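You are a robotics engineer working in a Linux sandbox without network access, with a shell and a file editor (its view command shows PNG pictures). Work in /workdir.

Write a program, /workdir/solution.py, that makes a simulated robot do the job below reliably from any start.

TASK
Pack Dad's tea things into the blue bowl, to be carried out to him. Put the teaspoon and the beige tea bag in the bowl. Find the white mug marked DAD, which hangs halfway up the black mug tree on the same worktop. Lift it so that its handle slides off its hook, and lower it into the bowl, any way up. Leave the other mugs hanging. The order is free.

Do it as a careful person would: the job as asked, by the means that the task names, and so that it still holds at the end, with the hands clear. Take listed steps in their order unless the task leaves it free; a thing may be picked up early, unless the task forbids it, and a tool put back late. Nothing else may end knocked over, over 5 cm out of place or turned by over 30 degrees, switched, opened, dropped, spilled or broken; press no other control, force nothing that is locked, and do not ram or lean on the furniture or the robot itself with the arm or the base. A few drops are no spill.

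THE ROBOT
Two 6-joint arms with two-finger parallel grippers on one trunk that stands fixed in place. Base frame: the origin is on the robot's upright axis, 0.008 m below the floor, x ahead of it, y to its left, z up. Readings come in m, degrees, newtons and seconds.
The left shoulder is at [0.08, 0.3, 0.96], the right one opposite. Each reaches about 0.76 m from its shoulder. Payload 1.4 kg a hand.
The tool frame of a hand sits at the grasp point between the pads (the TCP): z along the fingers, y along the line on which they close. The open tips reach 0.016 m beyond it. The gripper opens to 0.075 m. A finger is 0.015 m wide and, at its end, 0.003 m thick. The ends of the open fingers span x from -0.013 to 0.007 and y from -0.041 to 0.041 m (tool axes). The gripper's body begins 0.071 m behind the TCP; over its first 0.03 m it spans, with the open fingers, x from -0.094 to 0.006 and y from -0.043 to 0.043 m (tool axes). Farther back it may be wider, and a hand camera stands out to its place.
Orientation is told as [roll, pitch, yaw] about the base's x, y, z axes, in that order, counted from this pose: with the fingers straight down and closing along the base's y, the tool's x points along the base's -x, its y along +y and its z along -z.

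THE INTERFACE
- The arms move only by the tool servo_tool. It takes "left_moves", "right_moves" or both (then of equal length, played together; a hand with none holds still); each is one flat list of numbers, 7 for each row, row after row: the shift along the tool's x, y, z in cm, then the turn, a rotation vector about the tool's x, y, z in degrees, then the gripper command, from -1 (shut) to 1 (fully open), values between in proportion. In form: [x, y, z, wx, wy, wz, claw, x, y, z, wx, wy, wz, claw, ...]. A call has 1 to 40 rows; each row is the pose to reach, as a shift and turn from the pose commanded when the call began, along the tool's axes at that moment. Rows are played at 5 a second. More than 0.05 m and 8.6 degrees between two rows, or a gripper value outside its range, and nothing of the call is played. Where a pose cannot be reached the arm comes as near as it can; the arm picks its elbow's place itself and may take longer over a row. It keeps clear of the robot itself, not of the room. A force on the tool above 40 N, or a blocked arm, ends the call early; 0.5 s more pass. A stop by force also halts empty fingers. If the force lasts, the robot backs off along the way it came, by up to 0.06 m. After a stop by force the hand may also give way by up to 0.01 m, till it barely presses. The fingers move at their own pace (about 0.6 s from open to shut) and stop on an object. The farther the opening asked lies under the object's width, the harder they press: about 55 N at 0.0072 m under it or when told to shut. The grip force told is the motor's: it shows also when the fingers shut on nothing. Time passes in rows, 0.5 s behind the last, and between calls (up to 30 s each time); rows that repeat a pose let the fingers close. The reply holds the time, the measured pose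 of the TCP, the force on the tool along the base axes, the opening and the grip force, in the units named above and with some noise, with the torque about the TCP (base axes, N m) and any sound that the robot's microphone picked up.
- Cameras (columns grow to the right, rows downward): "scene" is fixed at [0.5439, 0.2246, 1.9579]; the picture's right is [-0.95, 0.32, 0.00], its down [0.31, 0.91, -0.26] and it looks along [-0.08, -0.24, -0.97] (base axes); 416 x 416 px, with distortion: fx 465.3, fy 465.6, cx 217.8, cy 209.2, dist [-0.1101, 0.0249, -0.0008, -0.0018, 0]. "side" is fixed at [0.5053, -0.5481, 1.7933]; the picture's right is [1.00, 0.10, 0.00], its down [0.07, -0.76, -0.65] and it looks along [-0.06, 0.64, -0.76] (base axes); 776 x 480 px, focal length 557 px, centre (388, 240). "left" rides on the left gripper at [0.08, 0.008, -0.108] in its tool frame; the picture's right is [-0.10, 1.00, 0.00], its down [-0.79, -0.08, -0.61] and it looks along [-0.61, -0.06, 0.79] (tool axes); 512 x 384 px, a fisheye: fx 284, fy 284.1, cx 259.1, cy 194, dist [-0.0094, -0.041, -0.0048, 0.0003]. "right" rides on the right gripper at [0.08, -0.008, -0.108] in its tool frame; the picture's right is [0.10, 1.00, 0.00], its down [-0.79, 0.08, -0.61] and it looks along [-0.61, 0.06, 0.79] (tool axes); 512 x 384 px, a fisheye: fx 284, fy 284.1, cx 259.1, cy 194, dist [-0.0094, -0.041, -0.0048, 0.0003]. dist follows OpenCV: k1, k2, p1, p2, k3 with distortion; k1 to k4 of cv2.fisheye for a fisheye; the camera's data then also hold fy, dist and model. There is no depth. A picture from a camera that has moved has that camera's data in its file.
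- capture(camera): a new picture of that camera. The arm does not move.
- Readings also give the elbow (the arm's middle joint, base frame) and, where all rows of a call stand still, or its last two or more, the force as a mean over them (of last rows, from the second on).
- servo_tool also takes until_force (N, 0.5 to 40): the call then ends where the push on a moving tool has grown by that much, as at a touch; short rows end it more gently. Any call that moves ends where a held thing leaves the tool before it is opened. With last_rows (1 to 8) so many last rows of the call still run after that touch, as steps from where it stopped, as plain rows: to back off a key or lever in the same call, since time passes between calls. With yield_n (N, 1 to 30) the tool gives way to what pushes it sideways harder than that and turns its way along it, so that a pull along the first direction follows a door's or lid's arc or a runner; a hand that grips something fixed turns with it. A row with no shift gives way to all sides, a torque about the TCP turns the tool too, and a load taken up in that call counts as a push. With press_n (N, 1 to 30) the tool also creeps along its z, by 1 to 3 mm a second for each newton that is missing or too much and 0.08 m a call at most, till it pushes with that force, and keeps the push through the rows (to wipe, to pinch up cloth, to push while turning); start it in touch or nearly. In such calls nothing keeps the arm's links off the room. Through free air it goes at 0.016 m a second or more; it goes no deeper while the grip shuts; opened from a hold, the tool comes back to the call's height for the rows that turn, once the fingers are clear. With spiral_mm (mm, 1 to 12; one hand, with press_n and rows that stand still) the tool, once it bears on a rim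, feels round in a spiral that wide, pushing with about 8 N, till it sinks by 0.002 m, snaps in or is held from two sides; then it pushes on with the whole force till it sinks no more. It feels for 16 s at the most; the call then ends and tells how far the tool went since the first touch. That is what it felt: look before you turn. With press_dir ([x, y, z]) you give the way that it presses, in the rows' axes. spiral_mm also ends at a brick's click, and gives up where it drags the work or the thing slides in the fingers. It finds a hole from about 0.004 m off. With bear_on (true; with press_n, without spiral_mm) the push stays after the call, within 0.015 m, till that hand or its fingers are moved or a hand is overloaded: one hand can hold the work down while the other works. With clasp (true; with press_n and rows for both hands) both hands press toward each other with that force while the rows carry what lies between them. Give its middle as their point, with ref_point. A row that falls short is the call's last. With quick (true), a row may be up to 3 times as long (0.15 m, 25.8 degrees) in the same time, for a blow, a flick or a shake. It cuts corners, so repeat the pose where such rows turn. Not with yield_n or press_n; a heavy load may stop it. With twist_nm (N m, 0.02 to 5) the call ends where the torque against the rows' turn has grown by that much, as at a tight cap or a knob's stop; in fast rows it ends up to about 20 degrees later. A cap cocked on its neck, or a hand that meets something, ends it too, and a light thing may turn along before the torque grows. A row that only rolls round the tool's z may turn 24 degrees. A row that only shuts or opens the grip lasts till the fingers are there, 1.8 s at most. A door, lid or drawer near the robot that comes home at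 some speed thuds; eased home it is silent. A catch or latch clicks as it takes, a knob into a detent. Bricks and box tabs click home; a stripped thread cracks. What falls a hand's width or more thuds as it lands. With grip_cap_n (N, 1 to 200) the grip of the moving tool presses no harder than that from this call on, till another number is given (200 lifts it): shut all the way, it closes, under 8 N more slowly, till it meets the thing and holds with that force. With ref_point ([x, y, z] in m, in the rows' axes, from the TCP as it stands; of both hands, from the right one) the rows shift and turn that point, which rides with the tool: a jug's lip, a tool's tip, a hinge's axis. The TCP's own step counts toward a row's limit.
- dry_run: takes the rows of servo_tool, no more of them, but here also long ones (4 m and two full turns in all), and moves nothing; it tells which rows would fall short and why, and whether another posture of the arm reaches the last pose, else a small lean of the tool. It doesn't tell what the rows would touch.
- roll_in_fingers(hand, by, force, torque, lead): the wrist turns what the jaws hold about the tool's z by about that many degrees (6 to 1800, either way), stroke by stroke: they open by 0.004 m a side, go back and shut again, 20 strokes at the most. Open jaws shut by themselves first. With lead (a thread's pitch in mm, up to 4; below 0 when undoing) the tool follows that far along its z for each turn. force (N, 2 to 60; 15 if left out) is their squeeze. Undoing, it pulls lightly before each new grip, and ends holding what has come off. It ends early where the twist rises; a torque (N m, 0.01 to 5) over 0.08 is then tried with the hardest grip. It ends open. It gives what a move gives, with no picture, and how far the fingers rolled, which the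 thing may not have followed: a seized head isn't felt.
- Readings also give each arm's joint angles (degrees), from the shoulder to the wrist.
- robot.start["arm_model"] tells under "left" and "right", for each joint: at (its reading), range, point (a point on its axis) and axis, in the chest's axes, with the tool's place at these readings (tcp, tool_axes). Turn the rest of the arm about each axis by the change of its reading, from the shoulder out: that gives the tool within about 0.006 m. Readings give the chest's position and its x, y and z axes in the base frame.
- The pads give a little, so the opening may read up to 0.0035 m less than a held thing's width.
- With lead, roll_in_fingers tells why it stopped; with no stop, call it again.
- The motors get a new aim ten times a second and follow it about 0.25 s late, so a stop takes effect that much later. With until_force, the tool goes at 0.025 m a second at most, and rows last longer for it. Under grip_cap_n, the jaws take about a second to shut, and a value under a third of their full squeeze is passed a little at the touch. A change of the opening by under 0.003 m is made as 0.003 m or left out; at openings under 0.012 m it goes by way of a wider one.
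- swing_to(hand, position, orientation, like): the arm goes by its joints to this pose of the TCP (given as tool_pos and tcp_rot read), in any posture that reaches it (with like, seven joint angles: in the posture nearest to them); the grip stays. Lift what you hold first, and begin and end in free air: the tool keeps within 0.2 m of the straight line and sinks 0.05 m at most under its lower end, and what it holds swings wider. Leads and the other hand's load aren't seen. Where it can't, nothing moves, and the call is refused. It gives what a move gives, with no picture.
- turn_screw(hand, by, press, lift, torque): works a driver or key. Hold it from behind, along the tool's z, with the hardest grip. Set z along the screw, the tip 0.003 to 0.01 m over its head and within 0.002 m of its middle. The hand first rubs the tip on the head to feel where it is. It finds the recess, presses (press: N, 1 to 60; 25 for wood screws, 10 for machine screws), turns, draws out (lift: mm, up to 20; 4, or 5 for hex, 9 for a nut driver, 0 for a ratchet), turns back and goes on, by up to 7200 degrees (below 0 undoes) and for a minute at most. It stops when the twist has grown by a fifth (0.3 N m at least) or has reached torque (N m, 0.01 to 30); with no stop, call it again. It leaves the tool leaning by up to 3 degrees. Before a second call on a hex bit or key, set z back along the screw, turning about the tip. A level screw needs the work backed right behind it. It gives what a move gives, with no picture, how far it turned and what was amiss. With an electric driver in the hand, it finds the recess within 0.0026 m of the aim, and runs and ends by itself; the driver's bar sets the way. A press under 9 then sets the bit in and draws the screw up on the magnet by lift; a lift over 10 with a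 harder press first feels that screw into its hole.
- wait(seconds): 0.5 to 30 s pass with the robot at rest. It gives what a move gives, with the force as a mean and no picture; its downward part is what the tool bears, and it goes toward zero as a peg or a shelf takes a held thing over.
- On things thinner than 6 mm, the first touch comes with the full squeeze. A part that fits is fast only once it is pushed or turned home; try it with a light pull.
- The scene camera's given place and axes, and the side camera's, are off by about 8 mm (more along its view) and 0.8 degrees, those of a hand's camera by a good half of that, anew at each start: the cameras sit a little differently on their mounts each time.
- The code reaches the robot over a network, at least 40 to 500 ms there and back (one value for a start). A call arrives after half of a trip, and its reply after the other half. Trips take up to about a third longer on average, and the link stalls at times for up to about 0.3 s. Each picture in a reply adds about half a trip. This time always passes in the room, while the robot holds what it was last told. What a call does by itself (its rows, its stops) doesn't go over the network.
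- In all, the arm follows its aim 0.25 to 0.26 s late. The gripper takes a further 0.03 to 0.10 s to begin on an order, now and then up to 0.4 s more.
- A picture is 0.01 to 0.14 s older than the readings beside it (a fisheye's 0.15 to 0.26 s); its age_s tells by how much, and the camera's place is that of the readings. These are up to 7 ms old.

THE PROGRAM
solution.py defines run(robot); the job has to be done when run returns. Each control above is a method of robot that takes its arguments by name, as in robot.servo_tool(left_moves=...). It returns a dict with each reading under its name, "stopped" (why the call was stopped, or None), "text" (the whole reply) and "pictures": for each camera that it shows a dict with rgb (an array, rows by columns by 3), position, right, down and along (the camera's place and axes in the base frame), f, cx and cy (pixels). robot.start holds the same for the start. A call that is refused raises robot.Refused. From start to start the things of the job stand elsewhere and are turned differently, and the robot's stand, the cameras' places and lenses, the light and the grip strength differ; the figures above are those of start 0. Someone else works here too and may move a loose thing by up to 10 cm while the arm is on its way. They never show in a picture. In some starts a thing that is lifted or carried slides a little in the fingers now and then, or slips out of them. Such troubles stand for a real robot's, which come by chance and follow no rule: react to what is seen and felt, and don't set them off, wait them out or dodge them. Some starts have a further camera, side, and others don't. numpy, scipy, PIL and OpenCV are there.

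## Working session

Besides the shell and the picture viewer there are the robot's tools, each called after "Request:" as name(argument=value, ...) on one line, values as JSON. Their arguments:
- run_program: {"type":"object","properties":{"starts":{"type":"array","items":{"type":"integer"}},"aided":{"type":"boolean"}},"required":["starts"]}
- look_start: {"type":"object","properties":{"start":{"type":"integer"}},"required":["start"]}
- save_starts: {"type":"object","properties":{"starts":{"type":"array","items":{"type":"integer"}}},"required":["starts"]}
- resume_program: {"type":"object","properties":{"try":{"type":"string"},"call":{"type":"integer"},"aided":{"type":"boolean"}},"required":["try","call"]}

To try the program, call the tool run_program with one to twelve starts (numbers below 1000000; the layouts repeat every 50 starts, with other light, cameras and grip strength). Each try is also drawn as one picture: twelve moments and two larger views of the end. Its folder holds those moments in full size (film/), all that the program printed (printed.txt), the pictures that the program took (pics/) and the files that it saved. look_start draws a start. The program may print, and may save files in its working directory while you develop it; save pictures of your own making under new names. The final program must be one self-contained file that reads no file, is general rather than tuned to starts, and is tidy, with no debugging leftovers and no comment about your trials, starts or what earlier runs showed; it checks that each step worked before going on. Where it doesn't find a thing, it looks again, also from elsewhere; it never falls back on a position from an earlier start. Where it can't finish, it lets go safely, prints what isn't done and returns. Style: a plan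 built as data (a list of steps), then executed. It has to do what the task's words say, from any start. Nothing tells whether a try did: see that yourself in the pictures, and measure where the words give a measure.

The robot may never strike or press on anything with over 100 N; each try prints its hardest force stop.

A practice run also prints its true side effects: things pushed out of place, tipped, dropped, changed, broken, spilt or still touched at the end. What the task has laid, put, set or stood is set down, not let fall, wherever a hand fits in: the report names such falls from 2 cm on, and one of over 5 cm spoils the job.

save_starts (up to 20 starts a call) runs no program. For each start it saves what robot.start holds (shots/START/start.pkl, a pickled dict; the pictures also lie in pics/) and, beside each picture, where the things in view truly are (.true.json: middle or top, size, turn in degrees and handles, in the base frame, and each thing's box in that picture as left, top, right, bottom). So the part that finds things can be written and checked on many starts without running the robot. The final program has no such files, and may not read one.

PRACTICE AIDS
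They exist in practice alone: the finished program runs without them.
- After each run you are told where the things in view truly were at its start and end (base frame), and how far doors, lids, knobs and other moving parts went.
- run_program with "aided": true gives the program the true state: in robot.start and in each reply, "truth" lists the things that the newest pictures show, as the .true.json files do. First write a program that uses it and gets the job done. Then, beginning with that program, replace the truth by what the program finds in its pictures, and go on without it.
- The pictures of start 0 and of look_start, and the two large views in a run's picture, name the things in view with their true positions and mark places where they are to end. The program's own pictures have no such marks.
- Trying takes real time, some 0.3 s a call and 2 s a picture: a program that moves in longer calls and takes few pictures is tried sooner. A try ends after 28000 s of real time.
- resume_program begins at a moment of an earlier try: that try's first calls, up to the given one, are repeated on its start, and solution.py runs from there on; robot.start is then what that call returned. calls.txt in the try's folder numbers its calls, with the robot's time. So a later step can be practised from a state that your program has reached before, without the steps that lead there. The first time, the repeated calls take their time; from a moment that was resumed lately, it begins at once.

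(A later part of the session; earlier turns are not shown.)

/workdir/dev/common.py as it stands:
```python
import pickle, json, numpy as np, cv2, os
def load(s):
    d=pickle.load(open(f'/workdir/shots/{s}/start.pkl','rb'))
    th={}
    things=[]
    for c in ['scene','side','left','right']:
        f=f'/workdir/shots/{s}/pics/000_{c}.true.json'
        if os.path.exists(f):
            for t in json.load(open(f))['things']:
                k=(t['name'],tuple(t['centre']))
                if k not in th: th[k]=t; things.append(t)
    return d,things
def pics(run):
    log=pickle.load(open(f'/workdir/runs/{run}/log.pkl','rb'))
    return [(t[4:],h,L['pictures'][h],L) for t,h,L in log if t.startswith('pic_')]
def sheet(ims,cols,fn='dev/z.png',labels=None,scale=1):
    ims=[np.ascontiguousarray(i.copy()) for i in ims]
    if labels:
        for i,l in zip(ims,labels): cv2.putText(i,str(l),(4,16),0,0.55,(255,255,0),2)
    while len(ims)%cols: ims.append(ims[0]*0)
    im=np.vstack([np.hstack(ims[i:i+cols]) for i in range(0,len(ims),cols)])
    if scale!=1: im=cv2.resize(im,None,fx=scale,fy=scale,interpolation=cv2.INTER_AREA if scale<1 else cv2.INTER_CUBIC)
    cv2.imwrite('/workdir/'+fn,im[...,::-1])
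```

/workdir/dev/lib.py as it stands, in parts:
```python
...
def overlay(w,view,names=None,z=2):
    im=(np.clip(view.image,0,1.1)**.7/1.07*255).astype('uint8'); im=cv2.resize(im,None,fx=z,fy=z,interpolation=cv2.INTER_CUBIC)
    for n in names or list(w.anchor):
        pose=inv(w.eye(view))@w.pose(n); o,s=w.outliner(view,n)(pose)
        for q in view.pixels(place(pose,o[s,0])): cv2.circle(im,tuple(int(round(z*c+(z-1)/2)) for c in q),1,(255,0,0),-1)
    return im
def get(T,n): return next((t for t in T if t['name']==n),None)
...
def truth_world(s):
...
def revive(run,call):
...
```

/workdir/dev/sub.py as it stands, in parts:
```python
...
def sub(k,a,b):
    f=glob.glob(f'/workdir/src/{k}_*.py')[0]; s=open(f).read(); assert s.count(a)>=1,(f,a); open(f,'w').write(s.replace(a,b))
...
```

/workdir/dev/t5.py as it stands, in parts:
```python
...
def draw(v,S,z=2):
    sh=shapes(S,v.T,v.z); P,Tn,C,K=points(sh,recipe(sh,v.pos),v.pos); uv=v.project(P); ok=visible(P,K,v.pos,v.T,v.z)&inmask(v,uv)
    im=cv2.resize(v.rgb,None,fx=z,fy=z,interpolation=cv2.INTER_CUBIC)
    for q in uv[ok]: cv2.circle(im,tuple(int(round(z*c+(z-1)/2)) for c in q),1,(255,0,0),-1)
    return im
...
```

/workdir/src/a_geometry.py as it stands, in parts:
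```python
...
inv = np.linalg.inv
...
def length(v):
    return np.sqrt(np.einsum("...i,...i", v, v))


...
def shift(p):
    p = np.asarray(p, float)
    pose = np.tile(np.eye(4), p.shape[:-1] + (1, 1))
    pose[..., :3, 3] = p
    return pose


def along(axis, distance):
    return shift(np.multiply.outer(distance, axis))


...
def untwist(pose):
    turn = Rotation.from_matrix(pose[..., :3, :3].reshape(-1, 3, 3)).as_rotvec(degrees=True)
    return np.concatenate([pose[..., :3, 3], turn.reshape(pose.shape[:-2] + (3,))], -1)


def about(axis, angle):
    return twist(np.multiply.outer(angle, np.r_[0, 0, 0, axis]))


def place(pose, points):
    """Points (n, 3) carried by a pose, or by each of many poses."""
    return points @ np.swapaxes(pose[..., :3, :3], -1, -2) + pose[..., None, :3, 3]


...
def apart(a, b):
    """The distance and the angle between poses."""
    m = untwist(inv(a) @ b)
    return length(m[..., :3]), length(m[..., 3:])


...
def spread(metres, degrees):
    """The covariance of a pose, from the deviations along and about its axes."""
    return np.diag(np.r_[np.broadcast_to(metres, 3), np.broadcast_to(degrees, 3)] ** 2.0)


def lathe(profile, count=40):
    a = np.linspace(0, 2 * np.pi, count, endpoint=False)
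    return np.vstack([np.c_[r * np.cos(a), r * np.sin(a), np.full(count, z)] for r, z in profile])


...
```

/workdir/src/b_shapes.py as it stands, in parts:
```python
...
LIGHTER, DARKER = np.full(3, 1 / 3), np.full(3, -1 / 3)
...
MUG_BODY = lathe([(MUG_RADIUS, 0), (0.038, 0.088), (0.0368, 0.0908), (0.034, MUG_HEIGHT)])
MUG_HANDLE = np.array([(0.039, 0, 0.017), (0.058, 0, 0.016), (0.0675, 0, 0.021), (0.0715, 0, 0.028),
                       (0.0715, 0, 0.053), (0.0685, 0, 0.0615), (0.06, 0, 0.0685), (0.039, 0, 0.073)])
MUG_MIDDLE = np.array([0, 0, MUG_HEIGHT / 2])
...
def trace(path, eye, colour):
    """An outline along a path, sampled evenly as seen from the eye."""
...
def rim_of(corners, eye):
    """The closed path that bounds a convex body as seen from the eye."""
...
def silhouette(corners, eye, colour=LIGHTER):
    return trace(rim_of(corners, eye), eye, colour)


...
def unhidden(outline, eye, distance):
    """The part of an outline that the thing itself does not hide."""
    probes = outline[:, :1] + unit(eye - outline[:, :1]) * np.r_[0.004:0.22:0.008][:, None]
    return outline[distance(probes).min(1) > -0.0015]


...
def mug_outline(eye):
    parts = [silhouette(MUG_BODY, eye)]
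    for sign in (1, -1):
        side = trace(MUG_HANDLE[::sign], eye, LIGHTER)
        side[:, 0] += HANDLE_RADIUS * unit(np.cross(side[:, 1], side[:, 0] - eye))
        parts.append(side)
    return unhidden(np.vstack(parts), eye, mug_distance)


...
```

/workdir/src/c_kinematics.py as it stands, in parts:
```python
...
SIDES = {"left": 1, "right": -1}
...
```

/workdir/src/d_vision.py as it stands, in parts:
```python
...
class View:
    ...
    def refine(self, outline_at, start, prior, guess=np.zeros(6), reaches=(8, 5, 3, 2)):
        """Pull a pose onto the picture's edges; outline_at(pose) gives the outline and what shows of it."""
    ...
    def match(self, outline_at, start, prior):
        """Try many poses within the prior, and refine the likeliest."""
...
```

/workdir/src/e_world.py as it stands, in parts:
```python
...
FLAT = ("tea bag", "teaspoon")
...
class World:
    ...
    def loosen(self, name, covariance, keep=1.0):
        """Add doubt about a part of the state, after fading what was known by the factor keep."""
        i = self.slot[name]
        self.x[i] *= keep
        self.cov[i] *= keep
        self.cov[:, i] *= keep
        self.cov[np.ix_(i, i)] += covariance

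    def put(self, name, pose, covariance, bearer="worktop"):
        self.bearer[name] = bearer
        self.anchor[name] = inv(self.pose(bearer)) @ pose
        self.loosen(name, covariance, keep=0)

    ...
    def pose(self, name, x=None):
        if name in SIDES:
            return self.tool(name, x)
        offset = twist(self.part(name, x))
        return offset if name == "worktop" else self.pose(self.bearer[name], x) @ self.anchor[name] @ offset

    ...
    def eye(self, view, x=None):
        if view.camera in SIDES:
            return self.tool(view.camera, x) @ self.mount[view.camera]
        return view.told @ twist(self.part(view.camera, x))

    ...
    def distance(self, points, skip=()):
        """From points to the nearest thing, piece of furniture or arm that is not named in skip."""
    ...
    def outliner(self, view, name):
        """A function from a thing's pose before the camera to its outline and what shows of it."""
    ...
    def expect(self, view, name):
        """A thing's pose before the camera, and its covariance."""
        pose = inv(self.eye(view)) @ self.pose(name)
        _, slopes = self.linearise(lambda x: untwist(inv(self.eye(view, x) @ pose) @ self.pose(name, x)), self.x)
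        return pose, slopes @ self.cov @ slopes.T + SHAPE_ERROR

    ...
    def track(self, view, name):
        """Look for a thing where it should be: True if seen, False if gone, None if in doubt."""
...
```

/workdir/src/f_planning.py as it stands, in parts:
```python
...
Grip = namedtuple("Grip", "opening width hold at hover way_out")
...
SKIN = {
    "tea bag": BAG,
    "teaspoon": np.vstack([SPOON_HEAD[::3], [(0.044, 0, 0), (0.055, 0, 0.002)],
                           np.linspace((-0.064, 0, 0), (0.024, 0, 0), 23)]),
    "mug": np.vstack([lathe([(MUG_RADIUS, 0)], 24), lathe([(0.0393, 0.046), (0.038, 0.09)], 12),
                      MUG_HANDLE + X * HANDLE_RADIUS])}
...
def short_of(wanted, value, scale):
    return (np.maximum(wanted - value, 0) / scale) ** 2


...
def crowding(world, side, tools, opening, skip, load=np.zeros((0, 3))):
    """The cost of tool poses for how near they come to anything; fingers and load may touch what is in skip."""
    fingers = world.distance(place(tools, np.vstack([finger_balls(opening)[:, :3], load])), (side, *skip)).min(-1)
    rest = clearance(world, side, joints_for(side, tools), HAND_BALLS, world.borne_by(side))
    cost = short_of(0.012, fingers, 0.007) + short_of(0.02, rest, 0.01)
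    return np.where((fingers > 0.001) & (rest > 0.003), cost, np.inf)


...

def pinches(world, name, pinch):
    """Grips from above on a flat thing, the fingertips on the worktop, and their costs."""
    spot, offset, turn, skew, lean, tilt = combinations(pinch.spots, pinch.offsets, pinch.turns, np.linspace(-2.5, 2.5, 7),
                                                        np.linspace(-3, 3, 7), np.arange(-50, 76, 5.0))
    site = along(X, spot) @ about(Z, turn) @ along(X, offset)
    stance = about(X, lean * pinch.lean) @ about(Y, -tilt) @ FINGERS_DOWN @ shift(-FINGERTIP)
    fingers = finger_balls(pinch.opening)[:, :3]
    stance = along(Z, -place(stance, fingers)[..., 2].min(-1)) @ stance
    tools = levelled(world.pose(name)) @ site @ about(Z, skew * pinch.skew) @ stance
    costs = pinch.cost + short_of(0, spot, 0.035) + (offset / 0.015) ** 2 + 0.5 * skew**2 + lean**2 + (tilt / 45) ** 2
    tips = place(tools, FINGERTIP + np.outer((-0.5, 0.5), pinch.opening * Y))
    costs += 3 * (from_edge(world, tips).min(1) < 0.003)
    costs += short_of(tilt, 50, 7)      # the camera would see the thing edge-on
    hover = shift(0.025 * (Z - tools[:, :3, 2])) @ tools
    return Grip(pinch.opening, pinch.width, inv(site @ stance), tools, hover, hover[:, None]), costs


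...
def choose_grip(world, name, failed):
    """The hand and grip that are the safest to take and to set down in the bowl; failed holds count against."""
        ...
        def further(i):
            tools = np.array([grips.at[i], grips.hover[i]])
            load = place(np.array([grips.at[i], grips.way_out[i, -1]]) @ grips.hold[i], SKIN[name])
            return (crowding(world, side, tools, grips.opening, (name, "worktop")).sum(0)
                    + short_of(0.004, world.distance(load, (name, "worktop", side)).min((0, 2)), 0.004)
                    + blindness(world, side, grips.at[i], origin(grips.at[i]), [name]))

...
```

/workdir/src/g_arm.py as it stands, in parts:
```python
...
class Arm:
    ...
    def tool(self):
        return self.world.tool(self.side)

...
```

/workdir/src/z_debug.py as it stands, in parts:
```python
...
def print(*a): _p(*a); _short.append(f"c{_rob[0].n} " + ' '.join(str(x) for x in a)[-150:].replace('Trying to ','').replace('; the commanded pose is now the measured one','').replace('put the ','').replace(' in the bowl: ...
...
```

View /workdir/dev/z.jpg

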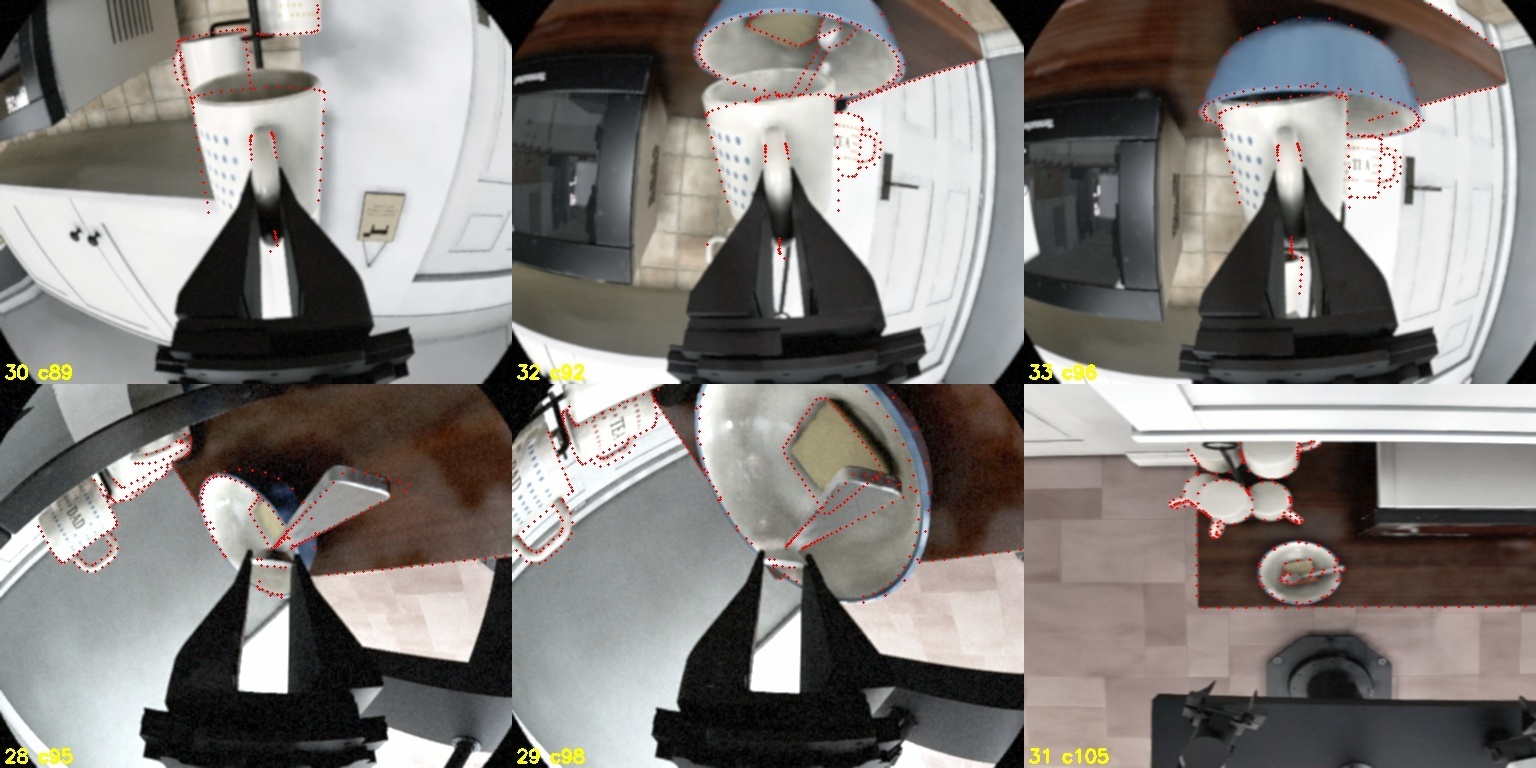

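```bash
cd /workdir && cat src/d_vision.py; cat > dev/hinge.py <<'E'
from lib import *
import re
ims=[]
for run in sys.argv[1:]:
    S=pickle.load(open(f'/workdir/runs/{run}/states.pkl','rb')); st,log=pickle.load(open(f'/workdir/runs/{run}/log.pkl','rb')); out=[]
    for c,s in S.items():
        side=s['bearer'].get('mug')
        if side in SIDES and log[c-1][1]['camera']==side:
            w,v,L=revive(run,c); hold=inv(w.tool(side))@w.pose('mug'); pose=inv(w.eye(v))@w.pose('mug')
            h=untwist(inv(hold)@about(Y,1.)@hold)*8
            m0=v.match(w.outliner(v,'mug'),pose,spread(.004,3))
            m=v.match(w.outliner(v,'mug'),pose,spread(.004,3)+2*np.outer(h,h))
            d=untwist(w.mount[side]@m.pose@inv(hold))
            out.append(f"{m0.support:.2f}>{m.support:.2f} {d[4]:+.0f}")
    print(run,' | '.join(out))
E
cd dev; python3 hinge.py $(ls ../runs | grep ^022)
```

```text
# ------------------------------------------------------------------------------------ vision

Match = namedtuple("Match", "pose information support share")


def sample(image, pixels):
    flat = pixels.reshape(len(pixels), -1, 2).astype(np.float32)
    values = cv2.remap(image, flat, None, cv2.INTER_LINEAR, borderMode=cv2.BORDER_REPLICATE)
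    return values.reshape(pixels.shape[:-1] + image.shape[2:])


def edge_field(image, colour, blur):
    """For each pixel the way towards more of a colour mix, about 1 long on a clear edge."""
    smooth = cv2.GaussianBlur(np.sqrt(image) @ colour.astype(np.float32), (0, 0), blur)
    slope = np.dstack([cv2.Sobel(smooth, -1, 1, 0), cv2.Sobel(smooth, -1, 0, 1)]) * blur / 8
    return slope / np.sqrt(length(slope)[..., None] ** 2 + 0.05**2)


def sketch(outline):
    """A few samples of an outline, all of one colour mix."""
    outline = outline[(outline[:, 2] == outline[0, 2]).all(1)]
    return outline[::1 + len(outline) // 90]


class View:
    """A picture with its lens. Points are given in the camera's axes."""

    def __init__(self, camera, picture):
        self.camera = camera
        image = cv2.GaussianBlur(picture["rgb"].astype(np.float32), (0, 0), 0.7)
        self.image = image / np.maximum(np.percentile(image, 92, axis=(0, 1)), 20).astype(np.float32)
        self.told = shift(picture["position"])
        axes = np.transpose([picture["right"], picture["down"], picture["along"]])
        self.told[:3, :3] = Rotation.from_matrix(axes).as_matrix()
        self.focal = np.array([picture["f"], picture.get("fy", picture["f"])])
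        self.centre = np.array([picture["cx"], picture["cy"]])
        self.distortion = picture.get("dist", np.zeros(5))
        self.fisheye = picture.get("model") == "fisheye"
        self.free = np.zeros(image.shape[:2], np.uint8)
        self.free[3:-3, 3:-3] = 1
        if self.fisheye:
            rows, columns = np.indices(self.free.shape)
            self.free[np.hypot(columns - self.centre[0], rows - self.centre[1]) > 268] = 0

    def pixels(self, points):
        x, y, z = np.moveaxis(points, -1, 0)
        k = self.distortion
        if self.fisheye:
            r = np.hypot(x, y) + 1e-12
            angle = np.minimum(np.arctan2(r, z), 1.3)
            gain = angle * np.polyval([*k[::-1], 1], angle**2) / r
            return np.stack([x * gain, y * gain], -1) * self.focal + self.centre
        x, y = np.clip([x, y] / np.maximum(z, 1e-3), -1.2, 1.2)
        r2 = x * x + y * y
        gain = np.polyval([k[4], k[1], k[0], 1], r2)
        u = x * gain + 2 * k[2] * x * y + k[3] * (r2 + 2 * x * x)
        v = y * gain + 2 * k[3] * x * y + k[2] * (r2 + 2 * y * y)
        return np.stack([u, v], -1) * self.focal + self.centre

    def shows(self, points):
        column, row = np.moveaxis(np.round(self.pixels(points)).astype(int), -1, 0)
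        height, width = self.free.shape
        return self.free[np.clip(row, 0, height - 1), np.clip(column, 0, width - 1)] > 0

    def cover_hand(self, tool, opening):
        """Leave out the parts of the picture that the hand itself fills."""
        finger = np.array([(0.007, 0, 0.016), (-0.007, 0, 0.014), (0.007, 0.003, 0.016), (0.007, 0.024, -0.048),
                           (0.007, 0.024, -0.07), (0.007, 0, -0.07), (-0.06, 0, -0.06)]) + Y * opening / 2
        for part in (finger, finger * (1, -1, 1), block((-0.094, 0.008), (-0.047, 0.047), (-0.06, -0.1))):
            edge = silhouette(place(tool, part), np.zeros(3))[:, 0]
            polygon = [np.round(self.pixels(edge)).astype(np.int32)]
            cv2.fillPoly(self.free, polygon, 0)
            cv2.polylines(self.free, polygon, True, 0, 7)

    def normals(self, pose, outline):
        """The outline's pixels and their outward directions."""
        pixels = self.pixels(place(pose, outline[:, 0]))
        tangent = unit(self.pixels(place(pose, outline[:, 0] + 1e-4 * outline[:, 1])) - pixels)
        return pixels, tangent[..., ::-1] * (1, -1)

    def edges(self, pixels, normals, colours, reach):
        """How far along each normal the best edge lies, and whether there is one."""
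        offsets = np.arange(-reach - 1.5, reach + 1.6, 0.5)
        line = pixels[:, None] + offsets[:, None] * normals[:, None]
        beside = normals[:, None, ::-1] * (1, -1)
        profile = sum(sample(self.image, line + k * beside) for k in (-1, 0, 1)) / 3
        profile = np.einsum("nki,ni->nk", profile, colours)
        drop = profile[:, :-2] - profile[:, 2:]
        before, here, after = drop[:, :-2], drop[:, 1:-1], drop[:, 2:]
        offsets = offsets[2:-2]
        peak = (here >= before) & (here > after) & (here > 0.018)
        merit = peak * np.sqrt(np.abs(here)) * np.exp(-(offsets / reach) ** 2)
        best = np.arange(len(pixels)), merit.argmax(1)
        bend = np.minimum(before - 2 * here + after, -1e-6)
        return offsets[best[1]] + (peak * 0.25 * (before - after) / bend)[best], peak[best]

    def refine(self, outline_at, start, prior, guess=np.zeros(6), reaches=(8, 5, 3, 2)):
        """Pull a pose onto the picture's edges; outline_at(pose) gives the outline and what shows of it."""
        m, stiffness = guess.copy(), inv(prior)
        nudges = np.r_[[1e-4] * 3, [0.05] * 3]
        for reach in reaches:
            pose = start @ twist(m)
            if reach in (reaches[0], reaches[-1]):
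                outline, shown = outline_at(pose)
                outline = outline[shown]
                if len(outline) < 10:
                    return Match(pose, np.zeros((6, 6)), 0.0, shown.mean())
            pixels, normals = self.normals(pose, outline)
            gaps, found = self.edges(pixels, normals, outline[:, 2], reach)
            nudged = self.pixels(place(start @ twist(m + np.diag(nudges)), outline[:, 0]))
            slopes = np.einsum("kni,ni->nk", nudged - pixels, normals) / nudges
            step, scale = np.zeros(6), max(0.5, reach / 4)
            for _ in range(5):
                weights = found / (1 + ((gaps - slopes @ step) / scale) ** 2) / (1.5 * scale) ** 2
                pull = slopes.T * weights
                step = np.linalg.solve(pull @ slopes + stiffness, pull @ gaps - stiffness @ m)
            m += step
        blur = pull.sum(1)      # blur widens or narrows the whole outline, which tells nothing of its pose
        information = pull @ slopes - np.outer(blur, blur) / (weights.sum() + 0.3**-2)
        support = np.mean(found & (np.abs(gaps - slopes @ step) < 1.2))
        return Match(start @ twist(m), information, support, shown.mean())

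    def match(self, outline_at, start, prior):
        """Try many poses within the prior, and refine the likeliest."""
        outline, shown = outline_at(start)
        if shown.sum() < 10:
            return Match(start, np.zeros((6, 6)), 0.0, shown.mean())
        outline = sketch(outline[shown])
        draws = np.random.default_rng(0).normal(size=(1500, 6))
        guesses = draws @ np.linalg.cholesky(prior).T
        _, normals = self.normals(start, outline)
        pixels = self.pixels(place(start @ twist(guesses), outline[:, 0]))
        merit = -np.einsum("kni,ni->k", sample(edge_field(self.image, outline[0, 2], 2.0), pixels), normals)
        best = Match(start, np.zeros((6, 6)), 0.0, shown.mean())
        for guess in [*guesses[np.argsort(-merit)[:3]], np.zeros(6)]:
            match = self.refine(outline_at, start, prior, guess)
            if match.support * match.share > best.support * best.share:
                best = match
            if best.support > 0.85:
                break
        return best


022_start103 0.48>0.52 -0 | 0.41>0.41 +0 | 0.46>0.45 -1 | 0.60>0.61 +1 | 0.60>0.48 -10
022_start110 0.35>0.49 -16 | 0.43>0.40 +5 | 0.48>0.46 +0 | 0.49>0.46 -1 | 0.69>0.67 +1
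022_start117 0.55>0.47 -15 | 0.49>0.53 -14 | 0.53>0.51 -1 | 0.88>0.87 +0 | 0.88>0.87 -2
022_start124 0.53>0.51 +0 | 0.53>0.53 -1 | 0.57>0.56 -2 | 0.59>0.57 +0 | 0.38>0.51 -23
022_start131 0.51>0.46 -3 | 0.46>0.48 -3 | 0.43>0.51 -6 | 0.51>0.43 -2 | 0.53>0.58 -1
022_start138 0.44>0.36 -14 | 0.35>0.51 +0 | 0.49>0.38 -16 | 0.59>0.54 +1 | 0.88>0.68 -15
022_start145 0.55>0.52 -0 | 0.53>0.58 -16 | 0.59>0.61 -0 | 0.65>0.66 +1 | 0.72>0.72 +0 | 0.61>0.62 +0 | 0.68>0.68 -0 | 0.59>0.55 -4
022_start149 0.39>0.50 -12 | 0.48>0.47 +0 | 0.51>0.50 -1 | 0.54>0.54 +0 | 0.68>0.68 +2 | 0.72>0.74 -0 | 0.72>0.73 -0 | 0.77>0.55 -2
```

```bash
cd /workdir/dev && cat > mugs.py <<'E'
from lib import *
ims=[]
for run in sys.argv[1:]:
    S=pickle.load(open(f'/workdir/runs/{run}/states.pkl','rb')); st,log=pickle.load(open(f'/workdir/runs/{run}/log.pkl','rb'))
    cs=[c for c,s in S.items() if s['bearer'].get('mug') in SIDES and log[c-1][1]['camera']==s['bearer']['mug']]
    col=[]
    for c in (cs[0],cs[2],cs[-2],cs[-1]):
        w,v,L=revive(run,c); im=overlay(w,v,['mug'],1)[10:230,160:370].copy(); cv2.putText(im,f'{run[-3:]} c{c}',(2,212),0,.5,(255,255,0),1); col.append(im)
    ims.append(np.vstack(col))
cv2.imwrite('z.jpg',np.hstack(ims)[...,::-1])
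E
python3 mugs.py $(ls ../runs | grep ^022)
```

```text
(no output)
```

View /workdir/dev/z.jpg

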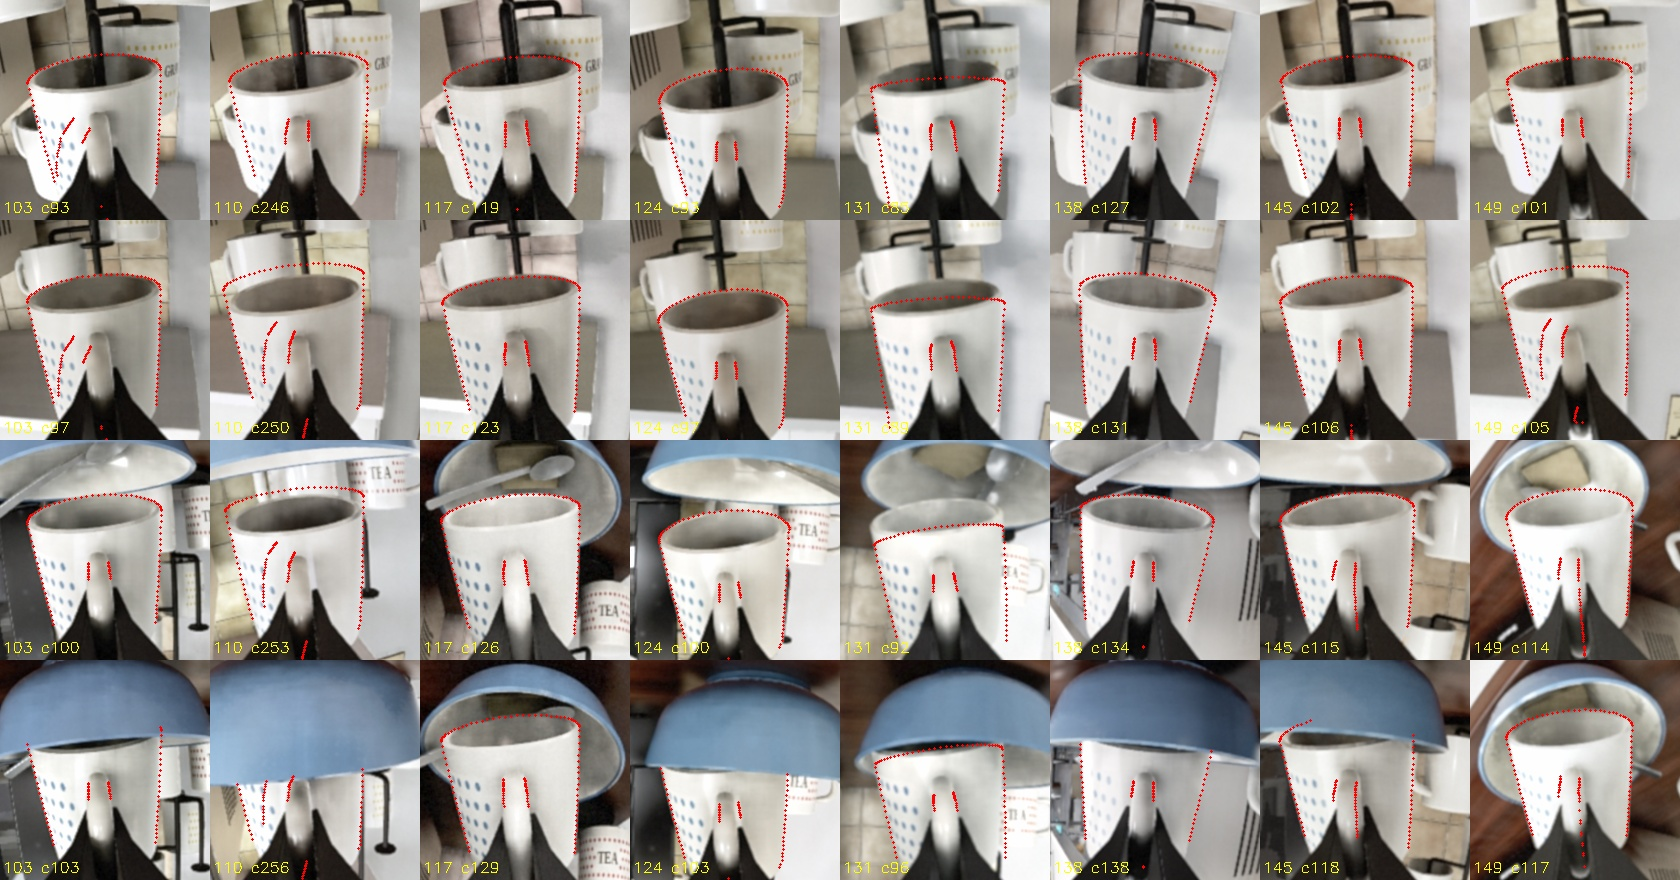

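```bash
cd /workdir/dev && cat sub.py && python3 - <<'E'
from sub import *
sub('b','''MUG_HANDLE = np''','''MUG_MOUTH = lathe([(0.037, 0)])
MUG_HANDLE = np''')
sub('b','''    parts = [silhouette(MUG_BODY, eye)]
''','''    """The body and the handle; where the dark inside shows, the near lip takes the far one's place."""
    body, lip = silhouette(MUG_BODY, eye), trace(rim_of(MUG_MOUTH, eye)[::-1], eye, LIGHTER)
    parts = [body] if eye[2] > -0.01 else [body[body[:, 0, 2] > 0.001], lip[lip[:, 0] @ eye > 0]]
''')
E
cat > mugs2.py <<'E'
from lib import *
ims=[]
for run in sys.argv[1:]:
    S=pickle.load(open(f'/workdir/runs/{run}/states.pkl','rb')); st,log=pickle.load(open(f'/workdir/runs/{run}/log.pkl','rb'))
    cs=[c for c,s in S.items() if s['bearer'].get('mug') in SIDES and log[c-1][1]['camera']==s['bearer']['mug']]
    side=S[cs[0]]['bearer']['mug']; c0=max(c for c in S if c<cs[0])
    hold=hold0=inv(S[c0]['poses'][side]@along(Z,.03))@S[c0]['poses']['mug']; cov=spread(.003,3)
    col={}; out=[]
    for k,c in enumerate(cs):
        w,v,L=revive(run,c); w.put('mug',w.tool(side)@hold,cov,side)
        if 2<k<len(cs)-1: w.loosen('mug',spread(.002,2))
        r=w.track(v,'mug'); hold=inv(w.tool(side))@w.pose('mug'); i=w.slot['mug']; cov=w.cov[np.ix_(i,i)]
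        m=v.refine(w.outliner(v,'mug'),*w.expect(v,'mug'),reaches=(2,))
        d=(place(hold,MUG_MIDDLE*0)-place(hold0,MUG_MIDDLE*0))[0]*1000
        out.append(f"{str(r)[0]}{m.support:.2f} {length(d):.0f}mm {apart(hold,hold0)[1]:.0f}d")
        im=overlay(w,v,['mug'],1)[10:230,160:370].copy(); cv2.putText(im,f'{run[-3:]} c{c}',(2,212),0,.5,(255,255,0),1); col[c]=im
    print(run,' | '.join(out)); ims.append(np.vstack([col[c] for c in (cs[0],cs[-2],cs[-1])]))
cv2.imwrite('z.jpg',np.hstack(ims)[...,::-1])
E
python3 mugs2.py $(ls ../runs | grep ^021);python3 mugs2.py $(ls ../runs | grep ^022)
```

```text
import glob
def sub(k,a,b):
    f=glob.glob(f'/workdir/src/{k}_*.py')[0]; s=open(f).read(); assert s.count(a)>=1,(f,a); open(f,'w').write(s.replace(a,b))
def between(k,a,b,new):
    f=glob.glob(f'/workdir/src/{k}_*.py')[0]; s=open(f).read(); i=s.index(a); j=s.index(b,i+1) if b else len(s); open(f,'w').write(s[:i]+new+s[j:])
021_start11 T0.80 1mm 1d | T0.73 2mm 1d | T0.78 2mm 1d | T0.79 2mm 1d | T0.73 2mm 1d
021_start13 T0.74 4mm 1d | T0.76 4mm 1d | T0.83 4mm 1d | T0.67 8mm 4d | T0.60 8mm 4d
021_start14 T0.67 6mm 2d | T0.72 5mm 2d | T0.79 6mm 2d | T0.73 7mm 3d | T0.73 10mm 3d | T0.72 10mm 3d
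021_start21 T0.62 4mm 7d | T0.64 4mm 7d | T0.70 4mm 7d | T0.65 4mm 4d | T0.65 4mm 3d | T0.66 4mm 3d | T0.77 4mm 2d | T0.76 4mm 3d
021_start27 T0.64 4mm 11d | T0.66 4mm 11d | T0.72 4mm 11d | T0.55 6mm 11d | T0.57 5mm 11d | T0.56 5mm 13d
021_start33 T0.61 7mm 3d | T0.58 6mm 4d | N0.68 6mm 4d | T0.64 7mm 13d | T0.67 9mm 13d | T0.47 10mm 13d
021_start4 T0.70 4mm 3d | T0.74 4mm 3d | T0.76 4mm 3d | T0.79 6mm 3d | N0.69 6mm 3d
021_start41 T0.65 3mm 8d | T0.62 3mm 9d | T0.70 3mm 9d | T0.72 6mm 13d | T0.49 6mm 12d
022_start103 T0.53 3mm 3d | T0.54 3mm 4d | T0.70 2mm 9d | T0.63 3mm 9d | T0.46 4mm 10d
022_start110 T0.68 2mm 9d | T0.74 2mm 9d | T0.77 2mm 10d | T0.70 2mm 10d | T0.64 2mm 10d
022_start117 T0.67 4mm 10d | T0.71 3mm 3d | T0.75 4mm 3d | T0.86 4mm 3d | T0.86 4mm 3d
022_start124 T0.75 2mm 1d | T0.70 2mm 7d | T0.72 2mm 10d | T0.71 2mm 11d | T0.49 1mm 12d
022_start131 N0.26 0mm 0d | T0.70 5mm 8d | T0.71 5mm 8d | T0.60 4mm 11d | T0.54 4mm 11d
022_start138 T0.56 2mm 7d | T0.59 2mm 7d | T0.71 2mm 11d | T0.63 3mm 17d | T0.55 3mm 17d
022_start145 T0.70 5mm 2d | T0.76 4mm 3d | T0.80 4mm 3d | T0.67 5mm 1d | T0.69 5mm 3d | T0.66 5mm 5d | T0.62 6mm 9d | T0.57 6mm 9d
022_start149 T0.66 8mm 5d | N0.67 8mm 5d | T0.59 4mm 11d | T0.77 4mm 2d | T0.68 5mm 2d | T0.78 5mm 2d | T0.58 6mm 5d | T0.61 6mm 5d
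```

View /workdir/dev/z.jpg

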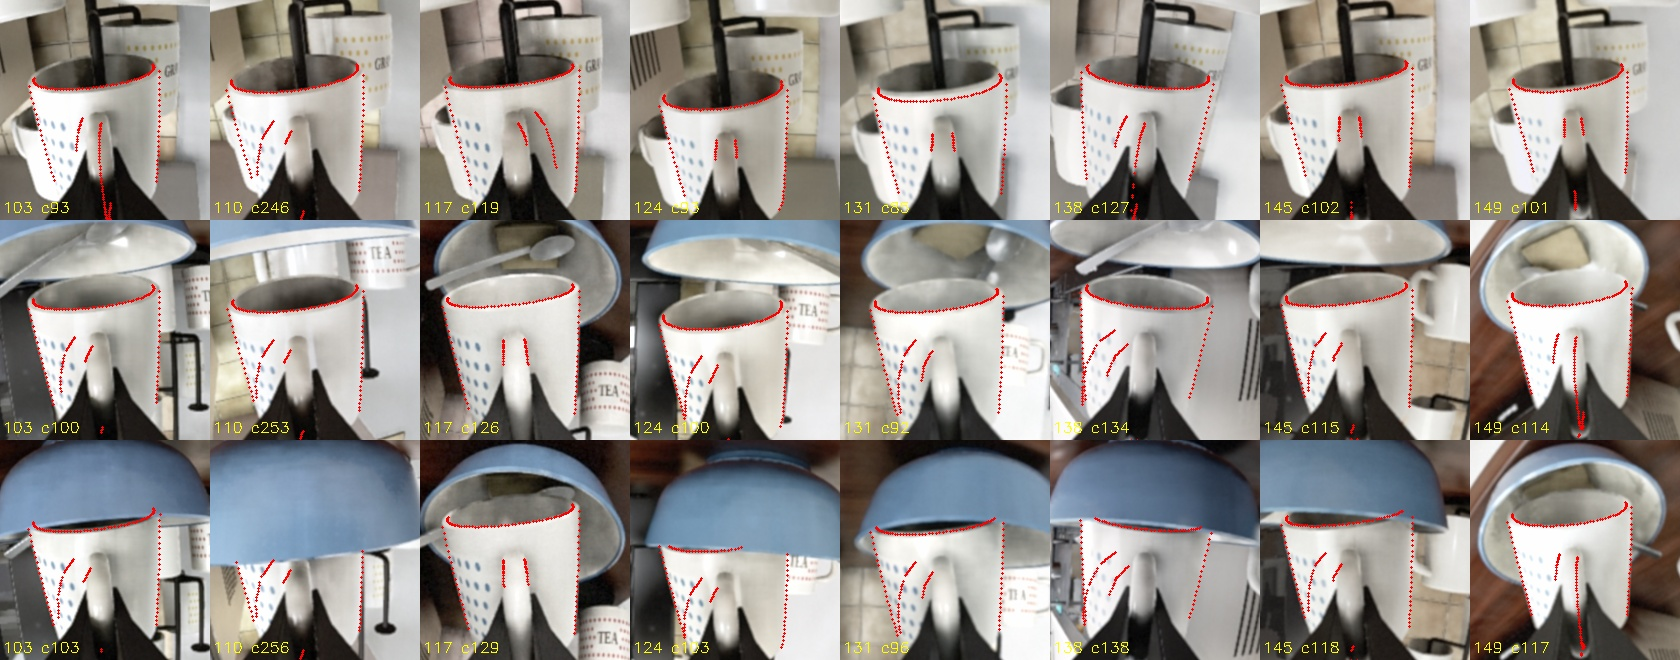

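```bash
cd /workdir/dev && cat > mugs3.py <<'E'
from lib import *
ims=[]
for run in sys.argv[1:]:
    S=pickle.load(open(f'/workdir/runs/{run}/states.pkl','rb')); st,log=pickle.load(open(f'/workdir/runs/{run}/log.pkl','rb'))
    cs=[c for c,s in S.items() if s['bearer'].get('mug') in SIDES and log[c-1][1]['camera']==s['bearer']['mug']]
    c=max(c for c in S if c<cs[0])
    w,v,L=revive(run,c); im=overlay(w,v,['mug'],1)[20:240,160:370].copy(); cv2.putText(im,f'{run[-3:]} c{c}',(2,212),0,.5,(255,255,0),1); ims.append(im)
cv2.imwrite('z.jpg',np.vstack([np.hstack(ims[i:i+8]) for i in range(0,len(ims),8)])[...,::-1])
E
python3 mugs3.py $(ls ../runs | grep ^02[12])
```

```text
(no output)
```

View /workdir/dev/z.jpg

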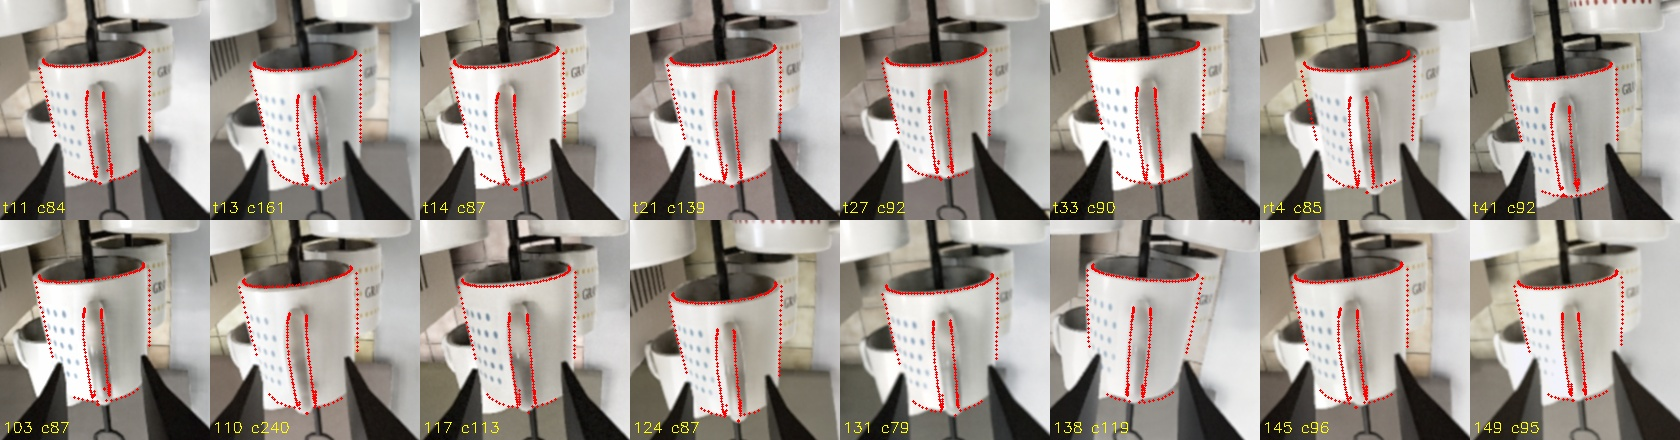

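```bash
cd /workdir/dev && python3 - <<'E'
from sub import *
sub('b','''    """The body and the handle; where the dark inside shows, the near lip takes the far one's place."""
''','''    """The body, up to the near lip where the dark inside shows, and the handle where it stands out."""
''')
sub('b','''        parts.append(side)
''','''        parts.append(unhidden(side, 2 * side[:, :1] - eye, mug_distance))
''')
sub('f','''def pinches(world, name, pinch):
    """Grips from above on a flat thing, the fingertips on the worktop, and their costs."""
''','''def way_from_under(world, name):
    """The shortest shift along the worktop that draws a flat thing clear of whatever overhangs it."""
    ways = lathe([(distance, 0) for distance in np.arange(0, 0.13, 0.01)], 24)
    points = place(shift(ways) @ along(Z, (0.015, 0.03, 0.045))[:, None] @ world.pose(name), SKIN[name])
    room = world.distance(points, (name, "worktop", *SIDES)).min((0, 2))
    return ways[np.argmin(length(ways) / 0.01 + short_of(0.005, room, 0.002))]


def pinches(world, name, pinch):
    """Grips from above on a flat thing, the fingertips on the worktop, and their costs."""
''')
sub('f','''    return Grip(pinch.opening, pinch.width, inv(site @ stance), tools, hover, hover[:, None]), costs
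''','''    draw = way_from_under(world, name)
    way_out = shift(draw) @ np.stack([along(Z, 0.004) @ tools, hover] if draw.any() else [hover], 1)
    return Grip(pinch.opening, pinch.width, inv(site @ stance), tools, hover, way_out), costs
''')
sub('f','''            tools = np.array([grips.at[i], grips.hover[i]])
            load = place(np.array([grips.at[i], grips.way_out[i, -1]]) @ grips.hold[i], SKIN[name])
            return (crowding(world, side, tools, grips.opening, (name, "worktop")).sum(0)
''','''            tools = np.array([grips.at[i], grips.hover[i], grips.way_out[i, 0]])
            load = place(np.array([grips.at[i], grips.way_out[i, -1]]) @ grips.hold[i], SKIN[name])
            at, coming, going = crowding(world, side, tools, grips.opening, (name, "worktop"))
            return (at + np.maximum(coming, going)
''')
E
python3 mugs2.py $(ls ../runs | grep ^02[12])
cat > u18.py <<'E'
from lib import *
for s in sys.argv[1:]:
    w=truth_world(int(s)); o=[]
    for name in FLAT:
        d=way_from_under(w,name)
        if d.any():
            side,g=choose_grip(w,name,[]); o.append(f"{name} draw {(inv(w.pose('room'))[:3,:3]@d*1000).round()[:2]} {side} op{g.opening*1000:.0f} t{np.degrees(np.arccos(-g.at[2,2])):.0f} skew {apart(w.pose(name),g.at@g.hold)[1]:.0f}")
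    if o: print(s,*o)
E
./par u18.py
```

```text
021_start11 T0.86 1mm 1d | T0.79 1mm 1d | T0.89 1mm 1d | T0.81 1mm 2d | T0.63 1mm 2d
021_start13 T0.83 4mm 1d | T0.83 5mm 2d | T0.90 5mm 2d | T0.75 5mm 2d | T0.73 5mm 1d
021_start14 T0.78 7mm 1d | T0.82 6mm 1d | T0.88 6mm 1d | T0.81 9mm 2d | T0.86 11mm 2d | T0.82 11mm 2d
021_start21 T0.69 5mm 0d | T0.79 4mm 3d | T0.78 4mm 2d | T0.77 4mm 2d | T0.85 4mm 11d | T0.87 4mm 11d | T0.88 4mm 12d | T0.88 4mm 12d
021_start27 T0.81 4mm 1d | T0.82 4mm 1d | T0.87 4mm 1d | T0.68 6mm 1d | T0.70 5mm 2d | T0.74 6mm 3d
021_start33 T0.82 6mm 6d | T0.72 7mm 6d | T0.83 7mm 5d | T0.72 8mm 3d | T0.75 9mm 2d | T0.53 9mm 2d
021_start4 T0.67 4mm 1d | T0.69 4mm 1d | T0.78 4mm 2d | T0.72 6mm 2d | N0.54 6mm 2d
021_start41 T0.78 3mm 1d | T0.82 3mm 1d | T0.92 3mm 1d | T0.83 6mm 2d | T0.60 6mm 1d
022_start103 T0.72 3mm 3d | T0.72 2mm 3d | T0.79 2mm 3d | T0.67 2mm 3d | T0.63 8mm 3d
022_start110 T0.76 2mm 3d | T0.82 2mm 3d | T0.91 2mm 3d | T0.81 2mm 3d | N0.76 2mm 3d
022_start117 T0.82 4mm 2d | T0.75 4mm 2d | T0.85 4mm 2d | T0.85 3mm 3d | T0.84 3mm 5d
022_start124 T0.81 2mm 2d | T0.84 2mm 2d | T0.87 2mm 2d | T0.75 2mm 3d | T0.51 1mm 3d
022_start131 T0.75 5mm 1d | T0.86 5mm 1d | T0.80 5mm 2d | T0.67 4mm 8d | T0.53 4mm 8d
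022_start138 T0.73 2mm 4d | T0.80 2mm 4d | T0.80 3mm 4d | T0.83 3mm 6d | T0.73 3mm 6d
022_start145 T0.73 6mm 3d | T0.84 5mm 3d | T0.89 4mm 3d | T0.71 5mm 3d | T0.73 7mm 6d | T0.74 6mm 5d | T0.66 6mm 4d | T0.40 6mm 4d
022_start149 T0.74 5mm 2d | T0.81 4mm 3d | T0.82 4mm 3d | T0.88 4mm 1d | T0.69 5mm 2d | T0.80 5mm 2d | T0.86 5mm 2d | T0.86 5mm 2d
7 teaspoon draw [-17.  10.] right op46 t20 skew 30
10 teaspoon draw [-50.   3.] right op46 t45 skew 15
23 teaspoon draw [-10.  17.] right op26 t60 skew 18
24 teaspoon draw [-19.   5.] right op26 t45 skew 18
28 teaspoon draw [-38.  14.] right op46 t45 skew 30
32 teaspoon draw [-20.   3.] right op46 t35 skew 15
34 teaspoon draw [-4.  9.] left op26 t50 skew 0
```

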